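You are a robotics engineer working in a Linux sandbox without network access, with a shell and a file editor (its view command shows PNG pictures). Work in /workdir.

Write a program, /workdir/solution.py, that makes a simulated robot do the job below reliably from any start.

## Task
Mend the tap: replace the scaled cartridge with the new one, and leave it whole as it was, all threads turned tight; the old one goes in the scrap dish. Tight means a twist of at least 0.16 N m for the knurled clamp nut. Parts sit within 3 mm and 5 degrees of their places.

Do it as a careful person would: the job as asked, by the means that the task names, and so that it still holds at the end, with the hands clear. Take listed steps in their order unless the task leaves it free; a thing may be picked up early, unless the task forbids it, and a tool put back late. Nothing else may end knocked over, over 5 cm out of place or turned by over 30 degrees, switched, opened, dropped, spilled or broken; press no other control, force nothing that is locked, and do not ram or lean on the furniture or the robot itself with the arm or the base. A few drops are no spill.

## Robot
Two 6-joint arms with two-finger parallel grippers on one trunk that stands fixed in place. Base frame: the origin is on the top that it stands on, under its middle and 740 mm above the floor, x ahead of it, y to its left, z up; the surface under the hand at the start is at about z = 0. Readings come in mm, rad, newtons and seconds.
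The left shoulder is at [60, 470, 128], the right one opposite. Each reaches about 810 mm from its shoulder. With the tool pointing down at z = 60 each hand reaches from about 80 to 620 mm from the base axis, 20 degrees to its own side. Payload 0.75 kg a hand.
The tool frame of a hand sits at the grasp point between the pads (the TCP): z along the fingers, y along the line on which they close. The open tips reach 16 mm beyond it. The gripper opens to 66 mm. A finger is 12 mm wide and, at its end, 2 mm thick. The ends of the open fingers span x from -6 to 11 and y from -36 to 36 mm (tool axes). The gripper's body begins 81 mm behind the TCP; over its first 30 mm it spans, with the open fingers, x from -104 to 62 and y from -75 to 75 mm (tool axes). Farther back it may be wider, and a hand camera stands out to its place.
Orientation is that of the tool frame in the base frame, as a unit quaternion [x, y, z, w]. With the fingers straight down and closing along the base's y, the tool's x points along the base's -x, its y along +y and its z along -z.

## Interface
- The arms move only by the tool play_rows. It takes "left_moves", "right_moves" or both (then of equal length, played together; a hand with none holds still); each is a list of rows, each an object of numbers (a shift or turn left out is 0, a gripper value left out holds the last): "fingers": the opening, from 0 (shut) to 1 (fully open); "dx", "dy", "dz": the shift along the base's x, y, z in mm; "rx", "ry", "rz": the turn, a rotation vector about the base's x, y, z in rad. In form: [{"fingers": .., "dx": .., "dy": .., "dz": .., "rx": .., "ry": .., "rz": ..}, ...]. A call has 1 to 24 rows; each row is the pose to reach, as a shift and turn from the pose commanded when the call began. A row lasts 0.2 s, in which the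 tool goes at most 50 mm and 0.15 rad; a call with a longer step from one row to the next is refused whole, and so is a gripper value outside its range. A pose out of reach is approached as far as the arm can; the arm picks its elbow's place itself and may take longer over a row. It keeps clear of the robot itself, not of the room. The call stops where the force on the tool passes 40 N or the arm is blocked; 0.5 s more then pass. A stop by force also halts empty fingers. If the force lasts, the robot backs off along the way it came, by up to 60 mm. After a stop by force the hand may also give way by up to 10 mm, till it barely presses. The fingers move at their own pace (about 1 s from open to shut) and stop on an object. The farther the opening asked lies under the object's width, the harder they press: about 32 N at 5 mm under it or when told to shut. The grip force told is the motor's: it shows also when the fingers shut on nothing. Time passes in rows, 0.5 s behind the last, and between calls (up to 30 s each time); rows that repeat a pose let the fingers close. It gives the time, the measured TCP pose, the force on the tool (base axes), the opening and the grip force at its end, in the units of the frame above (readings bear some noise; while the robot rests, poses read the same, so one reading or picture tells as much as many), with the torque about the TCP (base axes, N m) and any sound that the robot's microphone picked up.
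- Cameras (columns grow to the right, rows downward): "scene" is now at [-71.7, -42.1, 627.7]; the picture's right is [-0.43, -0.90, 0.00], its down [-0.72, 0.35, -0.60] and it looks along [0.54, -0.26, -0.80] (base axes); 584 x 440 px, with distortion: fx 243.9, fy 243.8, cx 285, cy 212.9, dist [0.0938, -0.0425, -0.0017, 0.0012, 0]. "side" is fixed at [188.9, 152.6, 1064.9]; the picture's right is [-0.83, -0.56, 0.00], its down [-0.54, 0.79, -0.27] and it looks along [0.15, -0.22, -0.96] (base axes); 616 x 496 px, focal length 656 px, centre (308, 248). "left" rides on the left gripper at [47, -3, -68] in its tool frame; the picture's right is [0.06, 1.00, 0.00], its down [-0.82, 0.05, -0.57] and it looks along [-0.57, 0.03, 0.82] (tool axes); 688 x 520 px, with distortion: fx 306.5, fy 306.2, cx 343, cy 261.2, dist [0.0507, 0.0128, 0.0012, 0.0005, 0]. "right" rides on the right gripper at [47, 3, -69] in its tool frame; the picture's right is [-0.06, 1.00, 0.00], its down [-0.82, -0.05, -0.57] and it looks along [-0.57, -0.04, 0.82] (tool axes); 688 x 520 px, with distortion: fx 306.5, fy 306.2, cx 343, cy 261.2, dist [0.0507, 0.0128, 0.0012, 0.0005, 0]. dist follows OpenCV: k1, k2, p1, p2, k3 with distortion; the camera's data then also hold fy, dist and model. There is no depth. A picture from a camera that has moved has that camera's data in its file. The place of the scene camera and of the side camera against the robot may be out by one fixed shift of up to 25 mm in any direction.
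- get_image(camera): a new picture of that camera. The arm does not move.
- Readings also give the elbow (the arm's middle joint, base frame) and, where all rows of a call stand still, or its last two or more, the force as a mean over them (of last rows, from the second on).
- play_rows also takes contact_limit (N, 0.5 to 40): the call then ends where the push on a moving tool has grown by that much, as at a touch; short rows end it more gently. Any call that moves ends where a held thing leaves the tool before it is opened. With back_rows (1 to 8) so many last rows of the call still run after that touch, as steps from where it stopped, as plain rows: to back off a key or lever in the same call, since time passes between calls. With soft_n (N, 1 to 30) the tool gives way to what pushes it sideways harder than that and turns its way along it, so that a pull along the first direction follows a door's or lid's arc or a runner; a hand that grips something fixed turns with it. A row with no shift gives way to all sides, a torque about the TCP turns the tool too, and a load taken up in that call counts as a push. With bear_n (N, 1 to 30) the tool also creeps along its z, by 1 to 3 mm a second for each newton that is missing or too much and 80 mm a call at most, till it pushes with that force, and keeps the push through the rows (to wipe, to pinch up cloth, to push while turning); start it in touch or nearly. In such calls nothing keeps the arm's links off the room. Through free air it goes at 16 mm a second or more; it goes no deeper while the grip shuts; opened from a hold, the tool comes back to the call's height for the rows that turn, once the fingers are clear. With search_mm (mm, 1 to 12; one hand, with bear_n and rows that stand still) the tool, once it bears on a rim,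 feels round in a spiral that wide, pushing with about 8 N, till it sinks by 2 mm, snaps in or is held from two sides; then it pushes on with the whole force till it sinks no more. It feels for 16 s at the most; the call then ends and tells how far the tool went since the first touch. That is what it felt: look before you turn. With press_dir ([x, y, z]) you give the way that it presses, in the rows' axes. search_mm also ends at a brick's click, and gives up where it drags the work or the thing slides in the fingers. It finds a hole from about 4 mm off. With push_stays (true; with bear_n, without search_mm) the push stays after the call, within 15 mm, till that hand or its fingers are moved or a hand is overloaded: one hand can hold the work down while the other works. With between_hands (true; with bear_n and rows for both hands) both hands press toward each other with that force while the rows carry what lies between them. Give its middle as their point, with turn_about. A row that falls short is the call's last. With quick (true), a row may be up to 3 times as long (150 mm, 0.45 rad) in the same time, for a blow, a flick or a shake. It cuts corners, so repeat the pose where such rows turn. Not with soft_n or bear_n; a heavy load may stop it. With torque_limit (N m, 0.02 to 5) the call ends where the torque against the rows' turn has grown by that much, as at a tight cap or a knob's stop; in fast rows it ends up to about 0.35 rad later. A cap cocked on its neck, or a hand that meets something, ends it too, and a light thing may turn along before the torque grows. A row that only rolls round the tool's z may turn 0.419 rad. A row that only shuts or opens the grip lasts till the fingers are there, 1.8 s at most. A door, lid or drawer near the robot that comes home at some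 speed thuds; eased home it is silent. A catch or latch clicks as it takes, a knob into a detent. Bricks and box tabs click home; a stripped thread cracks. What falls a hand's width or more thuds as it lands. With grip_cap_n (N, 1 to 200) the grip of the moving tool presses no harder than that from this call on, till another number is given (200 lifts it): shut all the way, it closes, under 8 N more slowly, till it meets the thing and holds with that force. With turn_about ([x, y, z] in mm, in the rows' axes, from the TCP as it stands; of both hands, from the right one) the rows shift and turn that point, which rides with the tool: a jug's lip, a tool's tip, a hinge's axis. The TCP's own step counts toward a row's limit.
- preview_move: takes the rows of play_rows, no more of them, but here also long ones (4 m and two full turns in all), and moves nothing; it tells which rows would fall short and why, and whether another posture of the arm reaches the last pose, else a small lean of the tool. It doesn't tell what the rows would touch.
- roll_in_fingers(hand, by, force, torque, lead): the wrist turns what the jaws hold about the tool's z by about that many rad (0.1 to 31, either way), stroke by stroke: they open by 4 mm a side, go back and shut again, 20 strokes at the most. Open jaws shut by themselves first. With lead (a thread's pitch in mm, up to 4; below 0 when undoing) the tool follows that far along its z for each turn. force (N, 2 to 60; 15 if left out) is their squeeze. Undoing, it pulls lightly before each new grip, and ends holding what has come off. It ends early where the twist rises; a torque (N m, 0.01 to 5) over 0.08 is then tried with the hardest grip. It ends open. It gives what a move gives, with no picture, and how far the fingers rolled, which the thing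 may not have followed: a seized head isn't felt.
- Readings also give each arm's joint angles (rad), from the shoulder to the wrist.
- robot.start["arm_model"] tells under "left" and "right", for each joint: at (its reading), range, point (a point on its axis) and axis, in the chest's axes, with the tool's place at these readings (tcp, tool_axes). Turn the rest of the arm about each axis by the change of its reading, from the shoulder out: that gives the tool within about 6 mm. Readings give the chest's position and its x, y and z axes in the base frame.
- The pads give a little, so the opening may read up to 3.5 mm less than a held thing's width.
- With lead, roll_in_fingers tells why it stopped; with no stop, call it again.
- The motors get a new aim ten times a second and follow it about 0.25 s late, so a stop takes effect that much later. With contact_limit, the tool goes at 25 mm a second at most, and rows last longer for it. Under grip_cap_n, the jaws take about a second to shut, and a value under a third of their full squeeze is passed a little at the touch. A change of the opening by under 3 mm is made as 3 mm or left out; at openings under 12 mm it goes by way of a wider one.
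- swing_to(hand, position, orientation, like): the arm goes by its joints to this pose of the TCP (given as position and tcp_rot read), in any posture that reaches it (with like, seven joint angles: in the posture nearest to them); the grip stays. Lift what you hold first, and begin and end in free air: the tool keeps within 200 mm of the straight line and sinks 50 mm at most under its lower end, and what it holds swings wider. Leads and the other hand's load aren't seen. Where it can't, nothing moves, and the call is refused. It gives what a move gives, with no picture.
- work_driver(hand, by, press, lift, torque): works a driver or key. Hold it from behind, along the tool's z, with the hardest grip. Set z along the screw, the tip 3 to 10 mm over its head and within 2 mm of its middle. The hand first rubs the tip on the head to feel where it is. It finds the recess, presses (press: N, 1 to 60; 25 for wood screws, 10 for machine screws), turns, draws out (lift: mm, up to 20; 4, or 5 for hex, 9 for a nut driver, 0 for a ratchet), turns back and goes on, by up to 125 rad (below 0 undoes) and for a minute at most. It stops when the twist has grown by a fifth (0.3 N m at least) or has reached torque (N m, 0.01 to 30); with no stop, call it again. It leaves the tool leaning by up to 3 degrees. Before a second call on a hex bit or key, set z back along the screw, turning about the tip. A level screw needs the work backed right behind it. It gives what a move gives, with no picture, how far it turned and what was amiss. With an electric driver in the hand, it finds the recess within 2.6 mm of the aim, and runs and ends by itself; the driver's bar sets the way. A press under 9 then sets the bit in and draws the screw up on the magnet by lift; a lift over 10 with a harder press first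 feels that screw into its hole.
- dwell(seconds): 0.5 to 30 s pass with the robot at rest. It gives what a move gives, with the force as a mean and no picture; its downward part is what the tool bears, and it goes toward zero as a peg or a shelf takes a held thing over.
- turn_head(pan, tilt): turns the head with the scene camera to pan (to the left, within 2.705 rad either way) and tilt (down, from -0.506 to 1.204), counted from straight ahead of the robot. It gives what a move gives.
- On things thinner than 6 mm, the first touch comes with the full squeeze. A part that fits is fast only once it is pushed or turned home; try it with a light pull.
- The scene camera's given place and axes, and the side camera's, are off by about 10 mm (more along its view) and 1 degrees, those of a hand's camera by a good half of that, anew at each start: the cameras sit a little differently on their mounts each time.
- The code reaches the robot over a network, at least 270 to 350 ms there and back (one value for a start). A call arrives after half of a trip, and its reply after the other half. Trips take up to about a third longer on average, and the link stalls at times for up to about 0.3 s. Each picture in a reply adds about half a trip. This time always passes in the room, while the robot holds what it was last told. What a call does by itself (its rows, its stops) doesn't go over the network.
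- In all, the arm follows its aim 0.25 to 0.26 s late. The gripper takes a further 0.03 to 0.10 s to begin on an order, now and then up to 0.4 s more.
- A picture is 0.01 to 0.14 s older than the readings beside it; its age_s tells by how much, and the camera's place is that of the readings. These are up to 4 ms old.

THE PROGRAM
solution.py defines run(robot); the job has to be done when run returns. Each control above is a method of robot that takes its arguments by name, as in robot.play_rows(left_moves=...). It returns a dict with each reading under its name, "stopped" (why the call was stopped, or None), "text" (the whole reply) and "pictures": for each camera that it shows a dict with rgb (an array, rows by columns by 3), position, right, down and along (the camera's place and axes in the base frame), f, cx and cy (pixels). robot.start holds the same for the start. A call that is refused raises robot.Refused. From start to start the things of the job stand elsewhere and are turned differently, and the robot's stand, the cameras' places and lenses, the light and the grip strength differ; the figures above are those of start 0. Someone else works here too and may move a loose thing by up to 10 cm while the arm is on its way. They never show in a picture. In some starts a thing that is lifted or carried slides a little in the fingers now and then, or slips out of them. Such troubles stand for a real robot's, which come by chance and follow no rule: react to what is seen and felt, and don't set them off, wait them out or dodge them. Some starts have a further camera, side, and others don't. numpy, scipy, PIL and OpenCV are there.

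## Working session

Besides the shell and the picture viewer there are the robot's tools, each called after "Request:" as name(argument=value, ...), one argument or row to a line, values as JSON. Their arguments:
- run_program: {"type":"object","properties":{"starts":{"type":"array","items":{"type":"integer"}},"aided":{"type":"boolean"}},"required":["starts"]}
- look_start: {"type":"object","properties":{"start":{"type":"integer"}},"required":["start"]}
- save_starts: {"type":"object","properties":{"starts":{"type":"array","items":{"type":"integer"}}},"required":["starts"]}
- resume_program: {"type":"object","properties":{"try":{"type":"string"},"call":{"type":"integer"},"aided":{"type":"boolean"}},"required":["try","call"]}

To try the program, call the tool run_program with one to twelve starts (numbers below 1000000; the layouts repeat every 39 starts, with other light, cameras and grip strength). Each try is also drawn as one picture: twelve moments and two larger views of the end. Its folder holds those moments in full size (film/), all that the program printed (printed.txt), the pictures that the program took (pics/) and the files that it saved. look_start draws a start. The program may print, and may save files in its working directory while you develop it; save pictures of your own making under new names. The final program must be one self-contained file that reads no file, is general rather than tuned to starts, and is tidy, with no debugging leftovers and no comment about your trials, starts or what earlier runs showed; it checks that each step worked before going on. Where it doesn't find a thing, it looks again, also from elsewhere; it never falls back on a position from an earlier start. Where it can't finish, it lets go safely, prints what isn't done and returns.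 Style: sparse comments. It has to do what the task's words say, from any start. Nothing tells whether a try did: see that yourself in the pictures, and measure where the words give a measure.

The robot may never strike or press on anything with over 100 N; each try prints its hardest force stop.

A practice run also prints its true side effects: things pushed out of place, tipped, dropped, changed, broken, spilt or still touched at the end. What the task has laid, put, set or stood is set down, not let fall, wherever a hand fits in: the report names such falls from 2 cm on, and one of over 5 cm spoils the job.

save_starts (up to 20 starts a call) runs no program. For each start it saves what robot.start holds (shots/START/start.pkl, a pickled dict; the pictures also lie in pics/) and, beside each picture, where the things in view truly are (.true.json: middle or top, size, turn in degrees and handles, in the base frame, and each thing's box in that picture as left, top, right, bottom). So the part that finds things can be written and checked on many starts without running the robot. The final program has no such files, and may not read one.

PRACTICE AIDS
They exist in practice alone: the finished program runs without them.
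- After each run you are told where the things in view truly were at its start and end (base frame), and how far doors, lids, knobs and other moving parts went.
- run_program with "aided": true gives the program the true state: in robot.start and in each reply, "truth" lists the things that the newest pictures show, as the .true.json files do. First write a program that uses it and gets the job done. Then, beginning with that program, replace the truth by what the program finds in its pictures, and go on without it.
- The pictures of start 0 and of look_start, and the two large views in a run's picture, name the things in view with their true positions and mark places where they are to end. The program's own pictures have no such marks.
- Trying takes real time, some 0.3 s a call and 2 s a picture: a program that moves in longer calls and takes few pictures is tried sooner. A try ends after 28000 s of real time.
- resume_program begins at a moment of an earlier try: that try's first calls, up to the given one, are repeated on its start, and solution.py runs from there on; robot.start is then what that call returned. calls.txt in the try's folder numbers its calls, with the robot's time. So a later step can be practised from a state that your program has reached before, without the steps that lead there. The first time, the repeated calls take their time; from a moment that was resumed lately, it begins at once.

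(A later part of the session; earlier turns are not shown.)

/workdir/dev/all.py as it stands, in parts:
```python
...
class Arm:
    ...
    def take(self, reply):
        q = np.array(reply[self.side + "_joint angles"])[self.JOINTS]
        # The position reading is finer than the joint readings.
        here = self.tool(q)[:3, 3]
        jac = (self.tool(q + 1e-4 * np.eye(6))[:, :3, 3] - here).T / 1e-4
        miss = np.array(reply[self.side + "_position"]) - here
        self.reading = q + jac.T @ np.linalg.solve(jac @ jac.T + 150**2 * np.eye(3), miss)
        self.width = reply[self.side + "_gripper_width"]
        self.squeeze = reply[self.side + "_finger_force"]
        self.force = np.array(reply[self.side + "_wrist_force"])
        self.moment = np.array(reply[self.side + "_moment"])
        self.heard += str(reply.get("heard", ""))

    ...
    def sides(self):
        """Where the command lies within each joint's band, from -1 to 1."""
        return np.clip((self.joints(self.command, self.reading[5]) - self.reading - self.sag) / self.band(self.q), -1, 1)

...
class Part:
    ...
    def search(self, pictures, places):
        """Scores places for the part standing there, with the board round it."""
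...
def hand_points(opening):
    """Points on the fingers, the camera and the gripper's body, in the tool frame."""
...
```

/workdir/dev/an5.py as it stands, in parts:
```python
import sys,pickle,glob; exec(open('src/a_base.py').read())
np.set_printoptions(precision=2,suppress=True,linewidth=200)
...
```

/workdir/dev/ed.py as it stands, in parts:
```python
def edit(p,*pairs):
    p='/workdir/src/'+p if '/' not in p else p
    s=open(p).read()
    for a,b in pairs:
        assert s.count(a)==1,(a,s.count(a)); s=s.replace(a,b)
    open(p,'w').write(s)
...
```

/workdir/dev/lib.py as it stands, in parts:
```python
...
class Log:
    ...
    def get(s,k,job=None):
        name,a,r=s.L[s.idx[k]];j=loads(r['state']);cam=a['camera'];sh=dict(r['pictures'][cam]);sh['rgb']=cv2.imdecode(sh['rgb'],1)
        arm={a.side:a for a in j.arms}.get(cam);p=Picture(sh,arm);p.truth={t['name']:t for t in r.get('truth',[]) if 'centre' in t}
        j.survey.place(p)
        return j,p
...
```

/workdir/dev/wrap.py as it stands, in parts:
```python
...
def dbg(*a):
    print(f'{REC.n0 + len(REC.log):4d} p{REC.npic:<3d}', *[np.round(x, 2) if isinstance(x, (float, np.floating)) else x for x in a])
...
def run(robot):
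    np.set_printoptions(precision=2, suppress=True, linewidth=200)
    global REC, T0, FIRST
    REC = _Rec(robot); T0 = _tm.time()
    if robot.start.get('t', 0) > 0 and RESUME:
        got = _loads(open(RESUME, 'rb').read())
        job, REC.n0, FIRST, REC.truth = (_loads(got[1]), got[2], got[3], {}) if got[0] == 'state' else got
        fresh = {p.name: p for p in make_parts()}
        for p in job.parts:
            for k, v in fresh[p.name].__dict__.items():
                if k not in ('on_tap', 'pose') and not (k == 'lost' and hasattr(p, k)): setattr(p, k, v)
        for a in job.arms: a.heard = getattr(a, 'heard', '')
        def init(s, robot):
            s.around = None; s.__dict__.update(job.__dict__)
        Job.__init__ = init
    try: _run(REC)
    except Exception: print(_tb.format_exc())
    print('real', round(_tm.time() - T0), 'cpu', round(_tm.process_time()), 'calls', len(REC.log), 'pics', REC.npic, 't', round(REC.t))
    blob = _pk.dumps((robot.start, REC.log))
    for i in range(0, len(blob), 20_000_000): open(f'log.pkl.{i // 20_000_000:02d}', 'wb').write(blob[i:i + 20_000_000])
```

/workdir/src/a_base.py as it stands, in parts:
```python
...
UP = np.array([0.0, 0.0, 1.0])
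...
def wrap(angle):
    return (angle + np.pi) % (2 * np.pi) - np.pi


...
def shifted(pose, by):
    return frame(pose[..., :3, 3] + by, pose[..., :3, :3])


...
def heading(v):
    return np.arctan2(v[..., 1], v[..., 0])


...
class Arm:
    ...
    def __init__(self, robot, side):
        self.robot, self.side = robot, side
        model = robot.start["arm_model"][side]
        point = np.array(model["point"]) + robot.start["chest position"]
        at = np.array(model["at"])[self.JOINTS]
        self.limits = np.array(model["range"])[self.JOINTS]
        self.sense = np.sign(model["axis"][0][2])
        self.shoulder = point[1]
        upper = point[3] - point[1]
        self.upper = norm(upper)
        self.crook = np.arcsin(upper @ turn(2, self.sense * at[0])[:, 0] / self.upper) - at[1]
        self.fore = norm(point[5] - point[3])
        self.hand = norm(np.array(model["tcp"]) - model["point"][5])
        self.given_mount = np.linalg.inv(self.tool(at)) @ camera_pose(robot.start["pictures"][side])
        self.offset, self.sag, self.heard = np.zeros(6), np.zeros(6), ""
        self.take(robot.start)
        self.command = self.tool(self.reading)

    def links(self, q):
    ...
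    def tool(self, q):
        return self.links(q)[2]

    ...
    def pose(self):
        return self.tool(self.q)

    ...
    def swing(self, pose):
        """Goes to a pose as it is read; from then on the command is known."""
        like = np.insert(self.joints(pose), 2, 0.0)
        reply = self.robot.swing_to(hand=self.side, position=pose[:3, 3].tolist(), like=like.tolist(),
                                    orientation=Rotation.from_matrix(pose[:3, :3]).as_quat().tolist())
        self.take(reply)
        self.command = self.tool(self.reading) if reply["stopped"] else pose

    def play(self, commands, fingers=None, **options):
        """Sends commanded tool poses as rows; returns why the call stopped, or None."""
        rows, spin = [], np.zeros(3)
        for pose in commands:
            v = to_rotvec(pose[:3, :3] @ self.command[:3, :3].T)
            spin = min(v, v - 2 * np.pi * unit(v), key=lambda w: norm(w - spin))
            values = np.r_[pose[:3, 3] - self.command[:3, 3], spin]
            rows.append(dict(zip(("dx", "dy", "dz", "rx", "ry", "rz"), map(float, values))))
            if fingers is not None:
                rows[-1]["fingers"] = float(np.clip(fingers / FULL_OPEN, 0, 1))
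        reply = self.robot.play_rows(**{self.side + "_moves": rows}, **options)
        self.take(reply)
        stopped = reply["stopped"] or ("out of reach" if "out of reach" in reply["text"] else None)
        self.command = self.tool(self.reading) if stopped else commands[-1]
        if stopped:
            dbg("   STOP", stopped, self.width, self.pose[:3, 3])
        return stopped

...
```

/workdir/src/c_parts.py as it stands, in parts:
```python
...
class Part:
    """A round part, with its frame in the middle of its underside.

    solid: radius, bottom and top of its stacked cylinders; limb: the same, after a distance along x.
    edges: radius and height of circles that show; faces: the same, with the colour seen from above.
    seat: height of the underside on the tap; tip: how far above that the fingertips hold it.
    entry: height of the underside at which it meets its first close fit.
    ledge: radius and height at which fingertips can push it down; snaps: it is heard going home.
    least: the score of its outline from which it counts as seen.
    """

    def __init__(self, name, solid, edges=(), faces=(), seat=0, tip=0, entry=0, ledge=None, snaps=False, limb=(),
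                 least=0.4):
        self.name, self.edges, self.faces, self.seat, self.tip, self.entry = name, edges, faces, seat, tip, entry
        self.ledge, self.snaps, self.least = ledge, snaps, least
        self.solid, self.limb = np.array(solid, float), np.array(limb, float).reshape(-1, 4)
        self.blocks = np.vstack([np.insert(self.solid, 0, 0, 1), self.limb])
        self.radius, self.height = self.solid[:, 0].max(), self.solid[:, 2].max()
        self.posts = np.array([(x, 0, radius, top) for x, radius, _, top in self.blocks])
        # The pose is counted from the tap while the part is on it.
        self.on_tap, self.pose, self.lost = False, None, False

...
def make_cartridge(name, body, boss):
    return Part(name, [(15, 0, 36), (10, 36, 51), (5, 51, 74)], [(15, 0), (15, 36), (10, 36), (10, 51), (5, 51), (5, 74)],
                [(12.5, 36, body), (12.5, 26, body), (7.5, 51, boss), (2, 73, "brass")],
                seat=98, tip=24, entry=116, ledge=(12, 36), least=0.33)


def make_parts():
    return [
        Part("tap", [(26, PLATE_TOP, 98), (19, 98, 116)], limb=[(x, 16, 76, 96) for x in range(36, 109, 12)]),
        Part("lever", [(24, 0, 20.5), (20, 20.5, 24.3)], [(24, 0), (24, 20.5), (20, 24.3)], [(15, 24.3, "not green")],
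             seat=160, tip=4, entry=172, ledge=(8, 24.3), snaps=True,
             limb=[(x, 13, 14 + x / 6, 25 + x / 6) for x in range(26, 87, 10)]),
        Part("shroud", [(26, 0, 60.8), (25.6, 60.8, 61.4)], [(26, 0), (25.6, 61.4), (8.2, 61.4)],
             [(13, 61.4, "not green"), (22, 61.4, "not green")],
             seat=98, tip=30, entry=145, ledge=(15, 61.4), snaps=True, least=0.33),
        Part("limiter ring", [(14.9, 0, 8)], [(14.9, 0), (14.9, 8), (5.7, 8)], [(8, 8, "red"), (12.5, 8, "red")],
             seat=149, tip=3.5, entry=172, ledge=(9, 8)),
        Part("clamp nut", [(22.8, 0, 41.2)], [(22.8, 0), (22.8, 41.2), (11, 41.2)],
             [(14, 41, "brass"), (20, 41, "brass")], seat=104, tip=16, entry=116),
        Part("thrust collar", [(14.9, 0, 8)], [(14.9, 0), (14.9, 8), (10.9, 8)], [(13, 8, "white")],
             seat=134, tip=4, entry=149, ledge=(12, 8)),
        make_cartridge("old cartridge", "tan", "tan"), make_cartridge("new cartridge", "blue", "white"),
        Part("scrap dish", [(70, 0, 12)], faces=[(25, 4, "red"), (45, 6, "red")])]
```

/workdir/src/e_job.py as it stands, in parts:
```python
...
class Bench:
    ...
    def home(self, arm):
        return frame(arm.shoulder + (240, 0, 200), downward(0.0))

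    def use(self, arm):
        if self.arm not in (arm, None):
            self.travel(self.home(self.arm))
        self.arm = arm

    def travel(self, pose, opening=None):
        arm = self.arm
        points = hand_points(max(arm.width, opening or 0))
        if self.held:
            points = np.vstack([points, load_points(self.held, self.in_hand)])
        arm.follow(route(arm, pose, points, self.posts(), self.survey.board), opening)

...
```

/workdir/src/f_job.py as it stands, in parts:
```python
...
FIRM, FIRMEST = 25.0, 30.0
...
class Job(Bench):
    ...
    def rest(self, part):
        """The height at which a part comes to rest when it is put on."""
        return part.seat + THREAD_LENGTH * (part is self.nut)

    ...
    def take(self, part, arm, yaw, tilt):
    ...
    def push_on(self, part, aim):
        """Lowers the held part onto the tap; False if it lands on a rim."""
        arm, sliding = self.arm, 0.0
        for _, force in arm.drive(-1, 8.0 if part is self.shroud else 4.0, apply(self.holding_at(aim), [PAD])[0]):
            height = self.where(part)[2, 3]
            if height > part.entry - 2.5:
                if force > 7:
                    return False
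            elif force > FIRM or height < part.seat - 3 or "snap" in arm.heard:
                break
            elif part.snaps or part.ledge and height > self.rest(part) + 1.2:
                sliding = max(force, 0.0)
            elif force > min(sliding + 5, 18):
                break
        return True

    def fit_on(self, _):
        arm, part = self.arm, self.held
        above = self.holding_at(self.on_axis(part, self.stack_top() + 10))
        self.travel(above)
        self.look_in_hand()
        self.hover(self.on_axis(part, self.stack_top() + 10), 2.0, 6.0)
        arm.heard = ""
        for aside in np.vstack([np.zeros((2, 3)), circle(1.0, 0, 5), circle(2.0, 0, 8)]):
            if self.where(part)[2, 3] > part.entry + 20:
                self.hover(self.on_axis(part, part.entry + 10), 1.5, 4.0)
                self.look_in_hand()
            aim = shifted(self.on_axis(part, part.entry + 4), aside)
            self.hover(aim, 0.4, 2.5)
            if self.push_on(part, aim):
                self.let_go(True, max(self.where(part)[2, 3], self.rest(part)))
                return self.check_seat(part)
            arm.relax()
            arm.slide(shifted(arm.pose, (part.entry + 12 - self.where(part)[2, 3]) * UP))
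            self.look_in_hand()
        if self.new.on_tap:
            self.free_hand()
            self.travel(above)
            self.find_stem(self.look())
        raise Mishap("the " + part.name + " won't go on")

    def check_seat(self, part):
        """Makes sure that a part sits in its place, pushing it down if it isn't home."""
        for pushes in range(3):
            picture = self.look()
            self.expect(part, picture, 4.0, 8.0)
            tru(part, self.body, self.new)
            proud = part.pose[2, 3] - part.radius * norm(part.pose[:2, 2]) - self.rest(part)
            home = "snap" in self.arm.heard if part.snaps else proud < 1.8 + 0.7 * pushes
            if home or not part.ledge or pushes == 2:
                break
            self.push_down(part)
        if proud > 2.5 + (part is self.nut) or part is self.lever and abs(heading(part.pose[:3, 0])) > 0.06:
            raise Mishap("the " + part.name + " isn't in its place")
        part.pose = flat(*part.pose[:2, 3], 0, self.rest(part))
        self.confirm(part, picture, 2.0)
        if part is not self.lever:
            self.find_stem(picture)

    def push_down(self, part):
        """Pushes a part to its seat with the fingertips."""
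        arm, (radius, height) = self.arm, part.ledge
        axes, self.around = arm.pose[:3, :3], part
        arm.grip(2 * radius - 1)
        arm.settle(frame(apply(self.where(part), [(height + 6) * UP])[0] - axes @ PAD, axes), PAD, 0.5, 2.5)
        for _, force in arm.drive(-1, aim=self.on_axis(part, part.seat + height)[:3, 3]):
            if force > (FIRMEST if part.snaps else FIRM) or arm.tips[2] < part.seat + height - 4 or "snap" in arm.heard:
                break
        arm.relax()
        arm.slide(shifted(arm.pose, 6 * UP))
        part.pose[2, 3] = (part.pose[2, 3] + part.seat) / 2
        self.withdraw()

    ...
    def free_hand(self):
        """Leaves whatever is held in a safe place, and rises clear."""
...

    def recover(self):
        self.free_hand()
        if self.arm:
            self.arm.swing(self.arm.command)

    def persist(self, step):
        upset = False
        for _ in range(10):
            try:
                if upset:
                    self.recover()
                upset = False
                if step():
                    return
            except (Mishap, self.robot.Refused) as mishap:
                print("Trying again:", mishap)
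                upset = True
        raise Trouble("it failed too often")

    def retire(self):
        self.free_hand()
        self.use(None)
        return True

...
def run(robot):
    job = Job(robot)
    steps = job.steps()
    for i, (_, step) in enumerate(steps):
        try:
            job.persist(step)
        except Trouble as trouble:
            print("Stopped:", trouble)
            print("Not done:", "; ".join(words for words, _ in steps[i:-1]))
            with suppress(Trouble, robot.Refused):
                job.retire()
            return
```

```bash
cd /workdir && awk '$1>=447 && $1<=479' runs/026_start59/printed.txt | cut -c1-150 | sed 's/  */ /g'; python3 - <<'E'
import re,glob,numpy as np
for f in sorted(glob.glob('/workdir/runs/02*/printed.txt')):
    out={};step=None
    for l in open(f):
        if '==' in l: step=int(l.split('==')[1].split()[0]);done=False
        if 'in hand' in l: done=True
        m=re.search(r'res (\S+)',l)
        if m and step<=6 and not done: out[step]=max(out.get(step,-9),float(m[1]))
    if out: print(f.split('/')[-2],out)
E
```

```text
 447 p21 look 32 32 [275.87 -24.75] 69.54 [-0.02 0.35 -0.18 0.15 -0.52 0.24]
 447 p21 measure clamp nut outline 0.65 colour 1.0 [-0.23 0.27 -1.55] tilt [0. 0.] spin 0.0 at [276.16 -24.78 105.2 ]
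 447 p21 settle 0 [ 0.68 2.69 -5.24] [ 0.84 0.61 -0. ]
 448 p21 settle 1 [ 2.79 2.05 -3.24] [ 0.57 -0.15 0.1 ]
 449 p21 settle 2 [ 1.44 2.8 -3.15] [ 0.61 -0.12 0.14]
 450 p21 settle 3 [ 1.46 2.81 -3.13] [ 0.53 -0.29 0.12]
 451 p21 settle 4 [ 1.46 2.81 -3.13] [ 0.53 -0.29 0.12]
 452 p21 settle 5 [ 0.84 3.02 -3.22] [ 0.51 -0.3 0.09]
 453 p21 settle 6 [ 2.07 2.9 -3.09] [ 0.51 -0.62 -0.24]
 454 p21 settle 7 [ 1.16 4.01 -4.04] [ 0.93 -0.29 -0.28]
 455 p21 settle 8 [ 1.59 2.79 -2.95] [ 0.64 -0.35 0.22]
 457 p21 grip 45.3 16.1 [-0.3 0.17 0.05]
 458 p21 drive lag 3.01 res 1.59 went -0.01 miss [0.04 0.09] z 140.87 F [1.5 4. 4.5] 45.3 
 459 p21 turn -2.53 [-0.35 0.12 0.09] [0.7 3.1 3. ] 45.3 [272.03 -27.08 141.03]
 460 p21 turn -2.26 [-0.38 0.15 0.07] [3.1 4.9 0.6] 45.3 [271.5 -26.33 140.97]
 461 p21 turn -1.98 [-0.36 -0.05 0.13] [ 6.1 15.1 9.1] 45.3 [271.65 -25.1 140.74]
 462 p21 turn -1.7 [-0.28 0.01 0.13] [ 7.5 15.6 6.5] 45.3 [271.74 -24.14 140.72]
 463 p21 turn -1.43 [-0.19 -0.13 0.12] [ 9. 18.6 6.5] 45.3 [272.04 -23.38 140.54]
 464 p21 turn -1.14 [-0.06 0. 0.16] [ 9. 19.9 5.9] 45.3 [273.11 -22.95 140.35]
 465 p21 turn -0.88 [-0.19 0.04 0.33] [12.7 24.4 6.6] 45.3 [274.17 -23.17 140.23]
 467 p21 turn -0.85 [ 0.48 -0.27 0.31] [ 6.5 10.5 0.8] 45.1 [274.18 -23.33 140.22]
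 468 p21 turn -0.83 [-0.21 0.05 0.36] [11.7 22. 6.9] 45.1 [274.15 -23.49 140.19]
 469 p21 turn -0.8 [-0.02 -0.15 0.34] [10.3 20.6 5.9] 45.1 [274.17 -23.57 140.2 ]
 470 p21 turn -0.77 [ 0.35 -0.29 0.36] [ 7.5 13.8 1.5] 45.1 [274.27 -23.66 140.2 ]
 471 p21 turn -0.74 [-0.02 -0.09 0.37] [10.8 18.6 6.7] 45.1 [274.34 -23.51 140.02]
 479 p22 look 62 62 [275.11 -26.97] 69.47 [-0.19 -0.03 -0.53 -0.26 -0.66 -0.2 ]
 479 p22 measure clamp nut outline 0.67 colour 1.0 [-0.28 -0.17 -0.15] tilt [0. 0.] spin 0.0 at [275.13 -27.18 105.04]
 479 p22 stem 0.72 [-0.57 -0.1 ]
 479 p22 == 10 fit the limiter ring t 894 real 432
 479 p22 plan limiter ring fit_on left [-44.95 4. ] [274.6 -27.07 149. ]
022_start2 {6: 8.12}
023_start39 {1: 15.51, 2: 7.26, 3: 3.81, 4: 4.49, 5: 4.76, 6: 18.45}
023_start42 {1: 10.41, 2: 3.41, 3: 1.7, 4: 5.19, 5: 1.93, 6: 19.61}
023_start67 {1: 11.4, 2: 3.12, 3: 0.86, 4: 3.81, 5: 0.55, 6: 16.33}
025_start44 {1: 18.45, 2: 8.18, 3: -0.15, 4: 4.45, 5: -0.03, 6: 6.41}
025_start59 {1: 16.03, 2: 3.67, 3: 0.95, 4: 5.55, 5: 0.02, 6: 12.57}
025_start78 {1: 14.16, 2: 4.17, 3: -0.0, 4: 5.11, 5: 3.75, 6: 11.12}
```

```bash
cd /workdir/dev && cat > t15.py <<'E'
from lib import *
G=Log(sys.argv[1]);n0=int(sys.argv[2]);side=sys.argv[3]
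for c in range(int(sys.argv[4]),int(sys.argv[5])+1):
    name,k,r=G.L[c-n0-1]
    rows=k.get(side+'_moves')
    print(c,name[:4],len(rows or []),np.array([rows[-1][a]*s for a,s in zip(('dx','dy','dz','rx','ry','rz'),(1,1,1,1e3,1e3,1e3))]).round(1) if rows else '',r[side+'_joint angles'],r[side+'_wrist_force'],r[side+'_moment'])
    if len(sys.argv)>6: print('   ',r['text'][:int(sys.argv[6])].replace('\n',' | '))
E
python3 t15.py 026 315 right 443 457; python3 t15.py 026 315 right 450 450 500
```

```text
443 play 6 [    0.      0.      0.    -55.3    25.4 -1865.7] [1.112, 0.494, 0.0, 1.171, 0.017, 1.489, 2.803] [-0.1, -0.9, 0.5] [0.44, -0.15, 0.03]
444 play 2 [  2.1   2.7   7.9  19.4 -24.8   1.6] [1.114, 0.494, 0.0, 1.171, 0.017, 1.491, 2.803] [1.2, 1.4, 0.0] [0.47, 0.33, 0.0]
445 play 3 [0. 0. 0. 0. 0. 0.] [1.114, 0.494, 0.0, 1.171, 0.01, 1.497, 2.805] [0.7, 1.3, -2.9] [0.34, -0.06, 0.03]
446 play 16 [   0.     0.     0.    27.1 -185.1 5601.9] [1.11, 0.482, 0.0, 1.168, 0.023, 1.508, -2.793] [-4.6, -9.6, -1.9] [0.19, 0.01, -0.04]
450 play 3 [ 0.1 -0.   0.   1.2  1.7  1.9] [1.105, 0.482, 0.0, 1.173, 0.04, 1.503, -2.798] [-0.8, -2.5, -0.1] [0.05, -0.12, 0.0]
    t: 852.9 | left_position: [299.6, 468.9, 337.5] | left_tcp_rot: [0.045, 0.999, -0.003, 0.005] | left_wrist_force: [6.6, -0.2, 6.6] | left_mean force: [6.29, 0.13, 6.45] | left_moment: [-0.05, 0.18, -0.06] | left_gripper_width: 47.5 | left_finger_force: 0.1 | left_joint angles: [-0.002, -0.337, 0.0, 1.545, 0.007, 1.925, -0.089] | left_elbow: [17.0, 469.9, 431.0] | right_position: [272.0, -31.1, 141.8] | right_tcp_rot: [0.929, 0.369, -0.02, -0.01] | right_wrist_force: [-0.8, -2.5, -0.1] | right_mean force: [-1.41, -2.57, 0Traceback (most recent call last):
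  File "/workdir/dev/t15.py", line 6, in <module>
    print(c,name[:4],len(rows or []),np.array([rows[-1][a]*s for a,s in zip(('dx','dy','dz','rx','ry','rz'),(1,1,1,1e3,1e3,1e3))]).round(1) if rows else '',r[side+'_joint angles'],r[side+'_wrist_force'],r[side+'_moment'])
                                                                                                                                                            ~^^^^^^^^^^^^^^^^^^^^^^
KeyError: 'right_joint angles'
```

```bash
cd /workdir/dev && sed -i "s/^    rows=k.get/    if name=='get_image': continue\n    rows=k.get/" t15.py; python3 t15.py 026 315 right 448 457; python3 t15.py 026 315 right 392 402; awk '$1>=393 && $1<=402' ../runs/026_start59/printed.txt | cut -c1-150 | sed 's/  */ /g'; python3 - <<'E'
from lib import *
G=Log('026')
for k in (17,18,19,20,21,22):
    j,p=G.get(k);print(k,j.arms[1].sag*1e3,j.arms[1].sides())
E
```

```text
448 play 3 [ -0.8  -1.4  -3.9   4.   21.  -12.4] [1.108, 0.482, 0.0, 1.173, 0.037, 1.503, -2.794] [1.6, 2.9, 3.7] [-0.33, 0.03, -0.02]
449 play 3 [ 1.2 -0.6  2.1 -0.3  1.7  1.6] [1.107, 0.482, 0.0, 1.173, 0.037, 1.503, -2.796] [-1.1, -1.8, 0.4] [0.04, -0.11, 0.02]
450 play 3 [ 0.1 -0.   0.   1.2  1.7  1.9] [1.105, 0.482, 0.0, 1.173, 0.04, 1.503, -2.798] [-0.8, -2.5, -0.1] [0.05, -0.12, 0.0]
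451 play 3 [ 0.   0.   0.   0.1 -0.1  1.6] [1.105, 0.482, 0.0, 1.173, 0.04, 1.503, -2.798] [-1.3, -2.2, 1.2] [-0.03, -0.11, 0.0]
452 play 3 [ 0.   0.   0.   0.  -0.1  1.6] [1.103, 0.482, 0.0, 1.173, 0.04, 1.503, -2.8] [-3.3, -7.1, -0.8] [0.11, -0.16, -0.06]
453 play 3 [-1.9  0.9 -0.  -0.1  0.1  4.4] [1.103, 0.482, 0.0, 1.173, 0.045, 1.506, -2.806] [-4.7, -10.2, -3.2] [0.21, -0.21, -0.02]
454 play 3 [ 1.  -0.6  0.  -4.5 -7.1 -6.7] [1.105, 0.483, 0.0, 1.168, 0.037, 1.513, -2.805] [-2.5, -5.8, -0.5] [0.01, 0.11, 0.01]
455 play 3 [-1.1  0.4 -2.1  1.7  5.9 -4.9] [1.105, 0.483, 0.0, 1.171, 0.04, 1.506, -2.796] [2.2, 3.2, 3.6] [-0.28, 0.03, 0.03]
456 play 3 [ 0.1  0.2  2.1  0.3 -0.3  7.5] [1.105, 0.483, 0.0, 1.171, 0.04, 1.506, -2.8] [0.6, 0.1, 2.0] [-0.21, 0.18, -0.04]
457 play 3 [0. 0. 0. 0. 0. 0.] [1.107, 0.483, 0.0, 1.171, 0.04, 1.504, -2.8] [3.5, 8.4, 6.4] [-0.3, 0.17, 0.05]
392 play 8 [   0.     0.     0.    87.9  -36.7 2765.4] [1.107, 0.539, 0.0, 1.068, 0.04, 1.576, -2.787] [-1.5, -3.0, 0.9] [-0.26, 0.11, 0.03]
394 play 3 [ -3.5  -3.   11.5  15.   -7.9 -10.5] [1.11, 0.529, 0.0, 1.082, 0.037, 1.576, -2.777] [7.6, 15.6, 2.8] [-0.28, 0.17, 0.04]
395 play 3 [  1.4  -3.2  -1.4  27.1 -11.5   4.4] [1.108, 0.497, 0.0, 1.14, 0.038, 1.52, -2.789] [7.3, 16.4, 2.3] [-0.33, 0.06, -0.03]
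396 play 3 [ -0.3  -0.  -14.7 -22.4  12.8  -7.1] [1.108, 0.499, 0.0, 1.152, 0.038, 1.508, -2.782] [-4.2, -7.0, -0.9] [0.21, -0.26, 0.04]
397 play 3 [ 0.3 -0.1  0.5  0.5  0.7  5.9] [1.108, 0.499, 0.0, 1.152, 0.038, 1.51, -2.782] [0.8, 1.7, 2.3] [-0.21, 0.09, -0.02]
398 play 3 [ 0.2 -0.2  0.   0.2  0.9  1.9] [1.108, 0.499, 0.0, 1.152, 0.038, 1.51, -2.782] [-3.6, -7.9, -2.3] [0.03, 0.04, -0.01]
399 play 3 [ 0.2 -0.1  0.   0.5  0.8  1.9] [1.108, 0.499, 0.0, 1.152, 0.038, 1.51, -2.789] [0.0, 1.4, 1.7] [-0.14, 0.08, -0.03]
400 play 3 [ 0.2 -0.1  0.   0.3  1.1 -7.7] [1.105, 0.499, 0.0, 1.152, 0.044, 1.511, -2.789] [-4.2, -8.0, -3.1] [0.19, -0.24, -0.03]
401 play 3 [-1.2  0.5 -0.  -3.5 -6.4  3.9] [1.107, 0.499, 0.0, 1.15, 0.037, 1.513, -2.787] [4.3, 5.1, 3.2] [-0.25, 0.21, -0.01]
402 play 3 [-1.1  0.5  0.5  2.4  5.6 -1.6] [1.107, 0.499, 0.0, 1.15, 0.04, 1.515, -2.786] [-2.4, -6.3, -2.1] [0.24, -0.22, -0.03]
 393 p18 look 36 36 [276.06 -21.42] 70.78 [-0.16 -0.05 0.09 -0.07 0.14 0.09]
 393 p18 measure clamp nut outline 0.65 colour 1.0 [0.51 0.27 0.86] tilt [0. 0.] spin 0.0 at [276.92 -21.22 109.46]
 393 p18 settle 0 [-1.35 -1.71 -5.57] [ 1.93 -0.94 -0.01]
 394 p18 settle 1 [ 1.33 0.37 -7.06] [ 2.13 -0.86 0.32]
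 395 p18 settle 2 [ 0.99 2.31 -5.36] [ 0.62 -0.2 -0.22]
 396 p18 settle 3 [ 1.47 2.26 -0.95] [ 0.69 -0.25 0.13]
 397 p18 settle 4 [ 1.59 2.61 -0.85] [ 0.79 -0.3 0.14]
 398 p18 settle 5 [ 1.59 2.61 -0.85] [ 0.79 -0.3 0.14]
 399 p18 settle 6 [ 1.6 2.6 -0.85] [ 0.79 -0.3 -0.26]
 400 p18 settle 7 [ 0.83 3.18 -0.9 ] [ 0.7 -0.61 0.01]
 401 p18 settle 8 [ 0.6 3.4 -1.36] [ 0.9 -0.27 -0.04]
17 [ 4.54 -9.44 -6.35 -7.86  3.89 10.08] [ 1.  1.  1.  1. -1.  1.]
18 [ 4.54 -9.44 -6.35 -7.86  3.89 10.08] [-0.7 -1.   1.   1.  -1.  -1. ]
19 [  0.06 -41.44  50.    -2.21 -50.     1.95] [ 1.    1.   -0.51 -1.   -1.   -0.5 ]
20 [ -1.91 -42.71  49.97  -0.39 -50.    -2.43] [ 1.    1.    0.15 -1.   -1.    0.  ]
21 [  0.92 -40.26  49.78   1.86 -50.     5.52] [ 1.    1.    0.81 -1.   -1.   -1.  ]
22 [ 1.14 -4.36  2.52 -4.07 -0.08  1.5 ] [-0.09  1.   -1.   -0.03  1.    0.  ]
```

```bash
cd /workdir/dev && python3 - <<'E'
from ed import *
edit('a_base.py',('''        self.command = self.tool(self.reading) if reply["stopped"] else pose
''','''        self.command = self.tool(self.reading) if reply["stopped"] else pose
        self.sag, self.in_step = np.clip(self.sag, -0.01, 0.01), not reply["stopped"]
'''),
('''        self.command = self.tool(self.reading) if stopped else commands[-1]
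''','''        self.command = self.tool(self.reading) if stopped else commands[-1]
        self.in_step &= not stopped and np.abs(self.sag).max() < 0.04
'''),
('''        self.take(robot.start)
        self.command = self.tool(self.reading)
''','''        self.take(robot.start)
        self.command, self.in_step = self.tool(self.reading), False
'''))
edit('e_job.py',('''        arm = self.arm
        points = hand_points(max(''','''        arm = self.arm
        if not arm.in_step:
            dbg("   resync", arm.sag * 1e3)
            arm.swing(shifted(arm.tool(arm.reading), 5 * UP))
        points = hand_points(max('''))
edit('f_job.py',('''    def recover(self):
        self.free_hand()
        if self.arm:
            self.arm.swing(self.arm.command)

''',''),
('''        upset = False
        for _ in range(10):
            try:
                if upset:
                    self.recover()
                upset = False
                if step():''','''        for _ in range(10):
            try:
                self.free_hand()
                if step():'''),("                upset = True\n",""),
('''        self.free_hand()
        self.use(None)''','''        self.use(None)'''),
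('''            with suppress(Trouble, robot.Refused):
                job.retire()''','''            with suppress(Trouble):
                job.persist(job.retire)'''),
('''            elif part.snaps or part.ledge and height > self.rest(part) + 1.2:
                sliding = max(force, 0.0)
            elif force > min(sliding + 5, 18):
''','''            elif part is self.shroud or part.ledge and height > self.rest(part) + (3.5 if part.snaps else 1.2):
                sliding = max(force, 0.0)
            elif force > min(sliding + 5, 18):
'''),
("force > (FIRMEST if part.snaps else FIRM) or","force > part.push or"),
('''            if home or not part.ledge or pushes == 2:
                break
            self.push_down(part)
        if proud > 2.5 + (part is self.nut) or part is self.lever and abs(heading(part.pose[:3, 0])) > 0.06:
''','''            turned = part is self.lever and abs(heading(part.pose[:3, 0])) > 0.06
            if home or turned or not part.push or pushes == 2:
                break
            self.push_down(part)
        if turned or proud > (2.5 if part.snaps else 3.2):
'''))
edit('c_parts.py',("ledge: radius and height at which fingertips can push it down; snaps: it is heard going home.\n    least:","ledge: radius and height at which fingertips can push it down; push: with what force.\n    snaps: it is heard going home; least:"),
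("ledge=None, snaps=False, limb=(),\n                 least=0.4):","ledge=None, push=0, snaps=False,\n                 limb=(), least=0.4):"),
("self.ledge, self.snaps, self.least = ledge, snaps, least","self.ledge, self.push, self.snaps, self.least = ledge, push, snaps, least"),
("ledge=(12, 36), least","ledge=(12, 36), push=25, least"),("ledge=(8, 24.3), snaps","ledge=(8, 24.3), push=30, snaps"),("ledge=(15, 61.4), snaps","ledge=(15, 61.4), push=30, snaps"),
("tip=3.5, entry=172, ledge=(9, 8))","tip=3, entry=172, ledge=(9, 8), push=10)"),("tip=4, entry=149, ledge=(12, 8))","tip=3.5, entry=149, ledge=(12, 8), push=10)"))
edit('/workdir/dev/wrap.py',("for a in job.arms: a.heard = getattr(a, 'heard', '')","for a in job.arms: a.heard = getattr(a, 'heard', ''); a.in_step = getattr(a, 'in_step', True)"))
E
grep -n "FIRM" ../src/f_job.py; python3 t12.py 0 5 6 | cut -c1-110; cd ..; dev/build.sh
```

```text
6:FIRM, FIRMEST = 25.0, 30.0
133:            if force > (10 if part is self.nut else FIRMEST):
215:            elif force > FIRM or height < part.seat - 3 or "snap" in arm.heard:
0 top 353 room 9.1 (take off the lever) rows 791 []
5 top 353 room 8.7 (put the old cartridge in the scrap dish) rows 817 []
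6 top 325 room 9.3 (put the old cartridge in the scrap dish) rows 776 []
1700 solution.py
```

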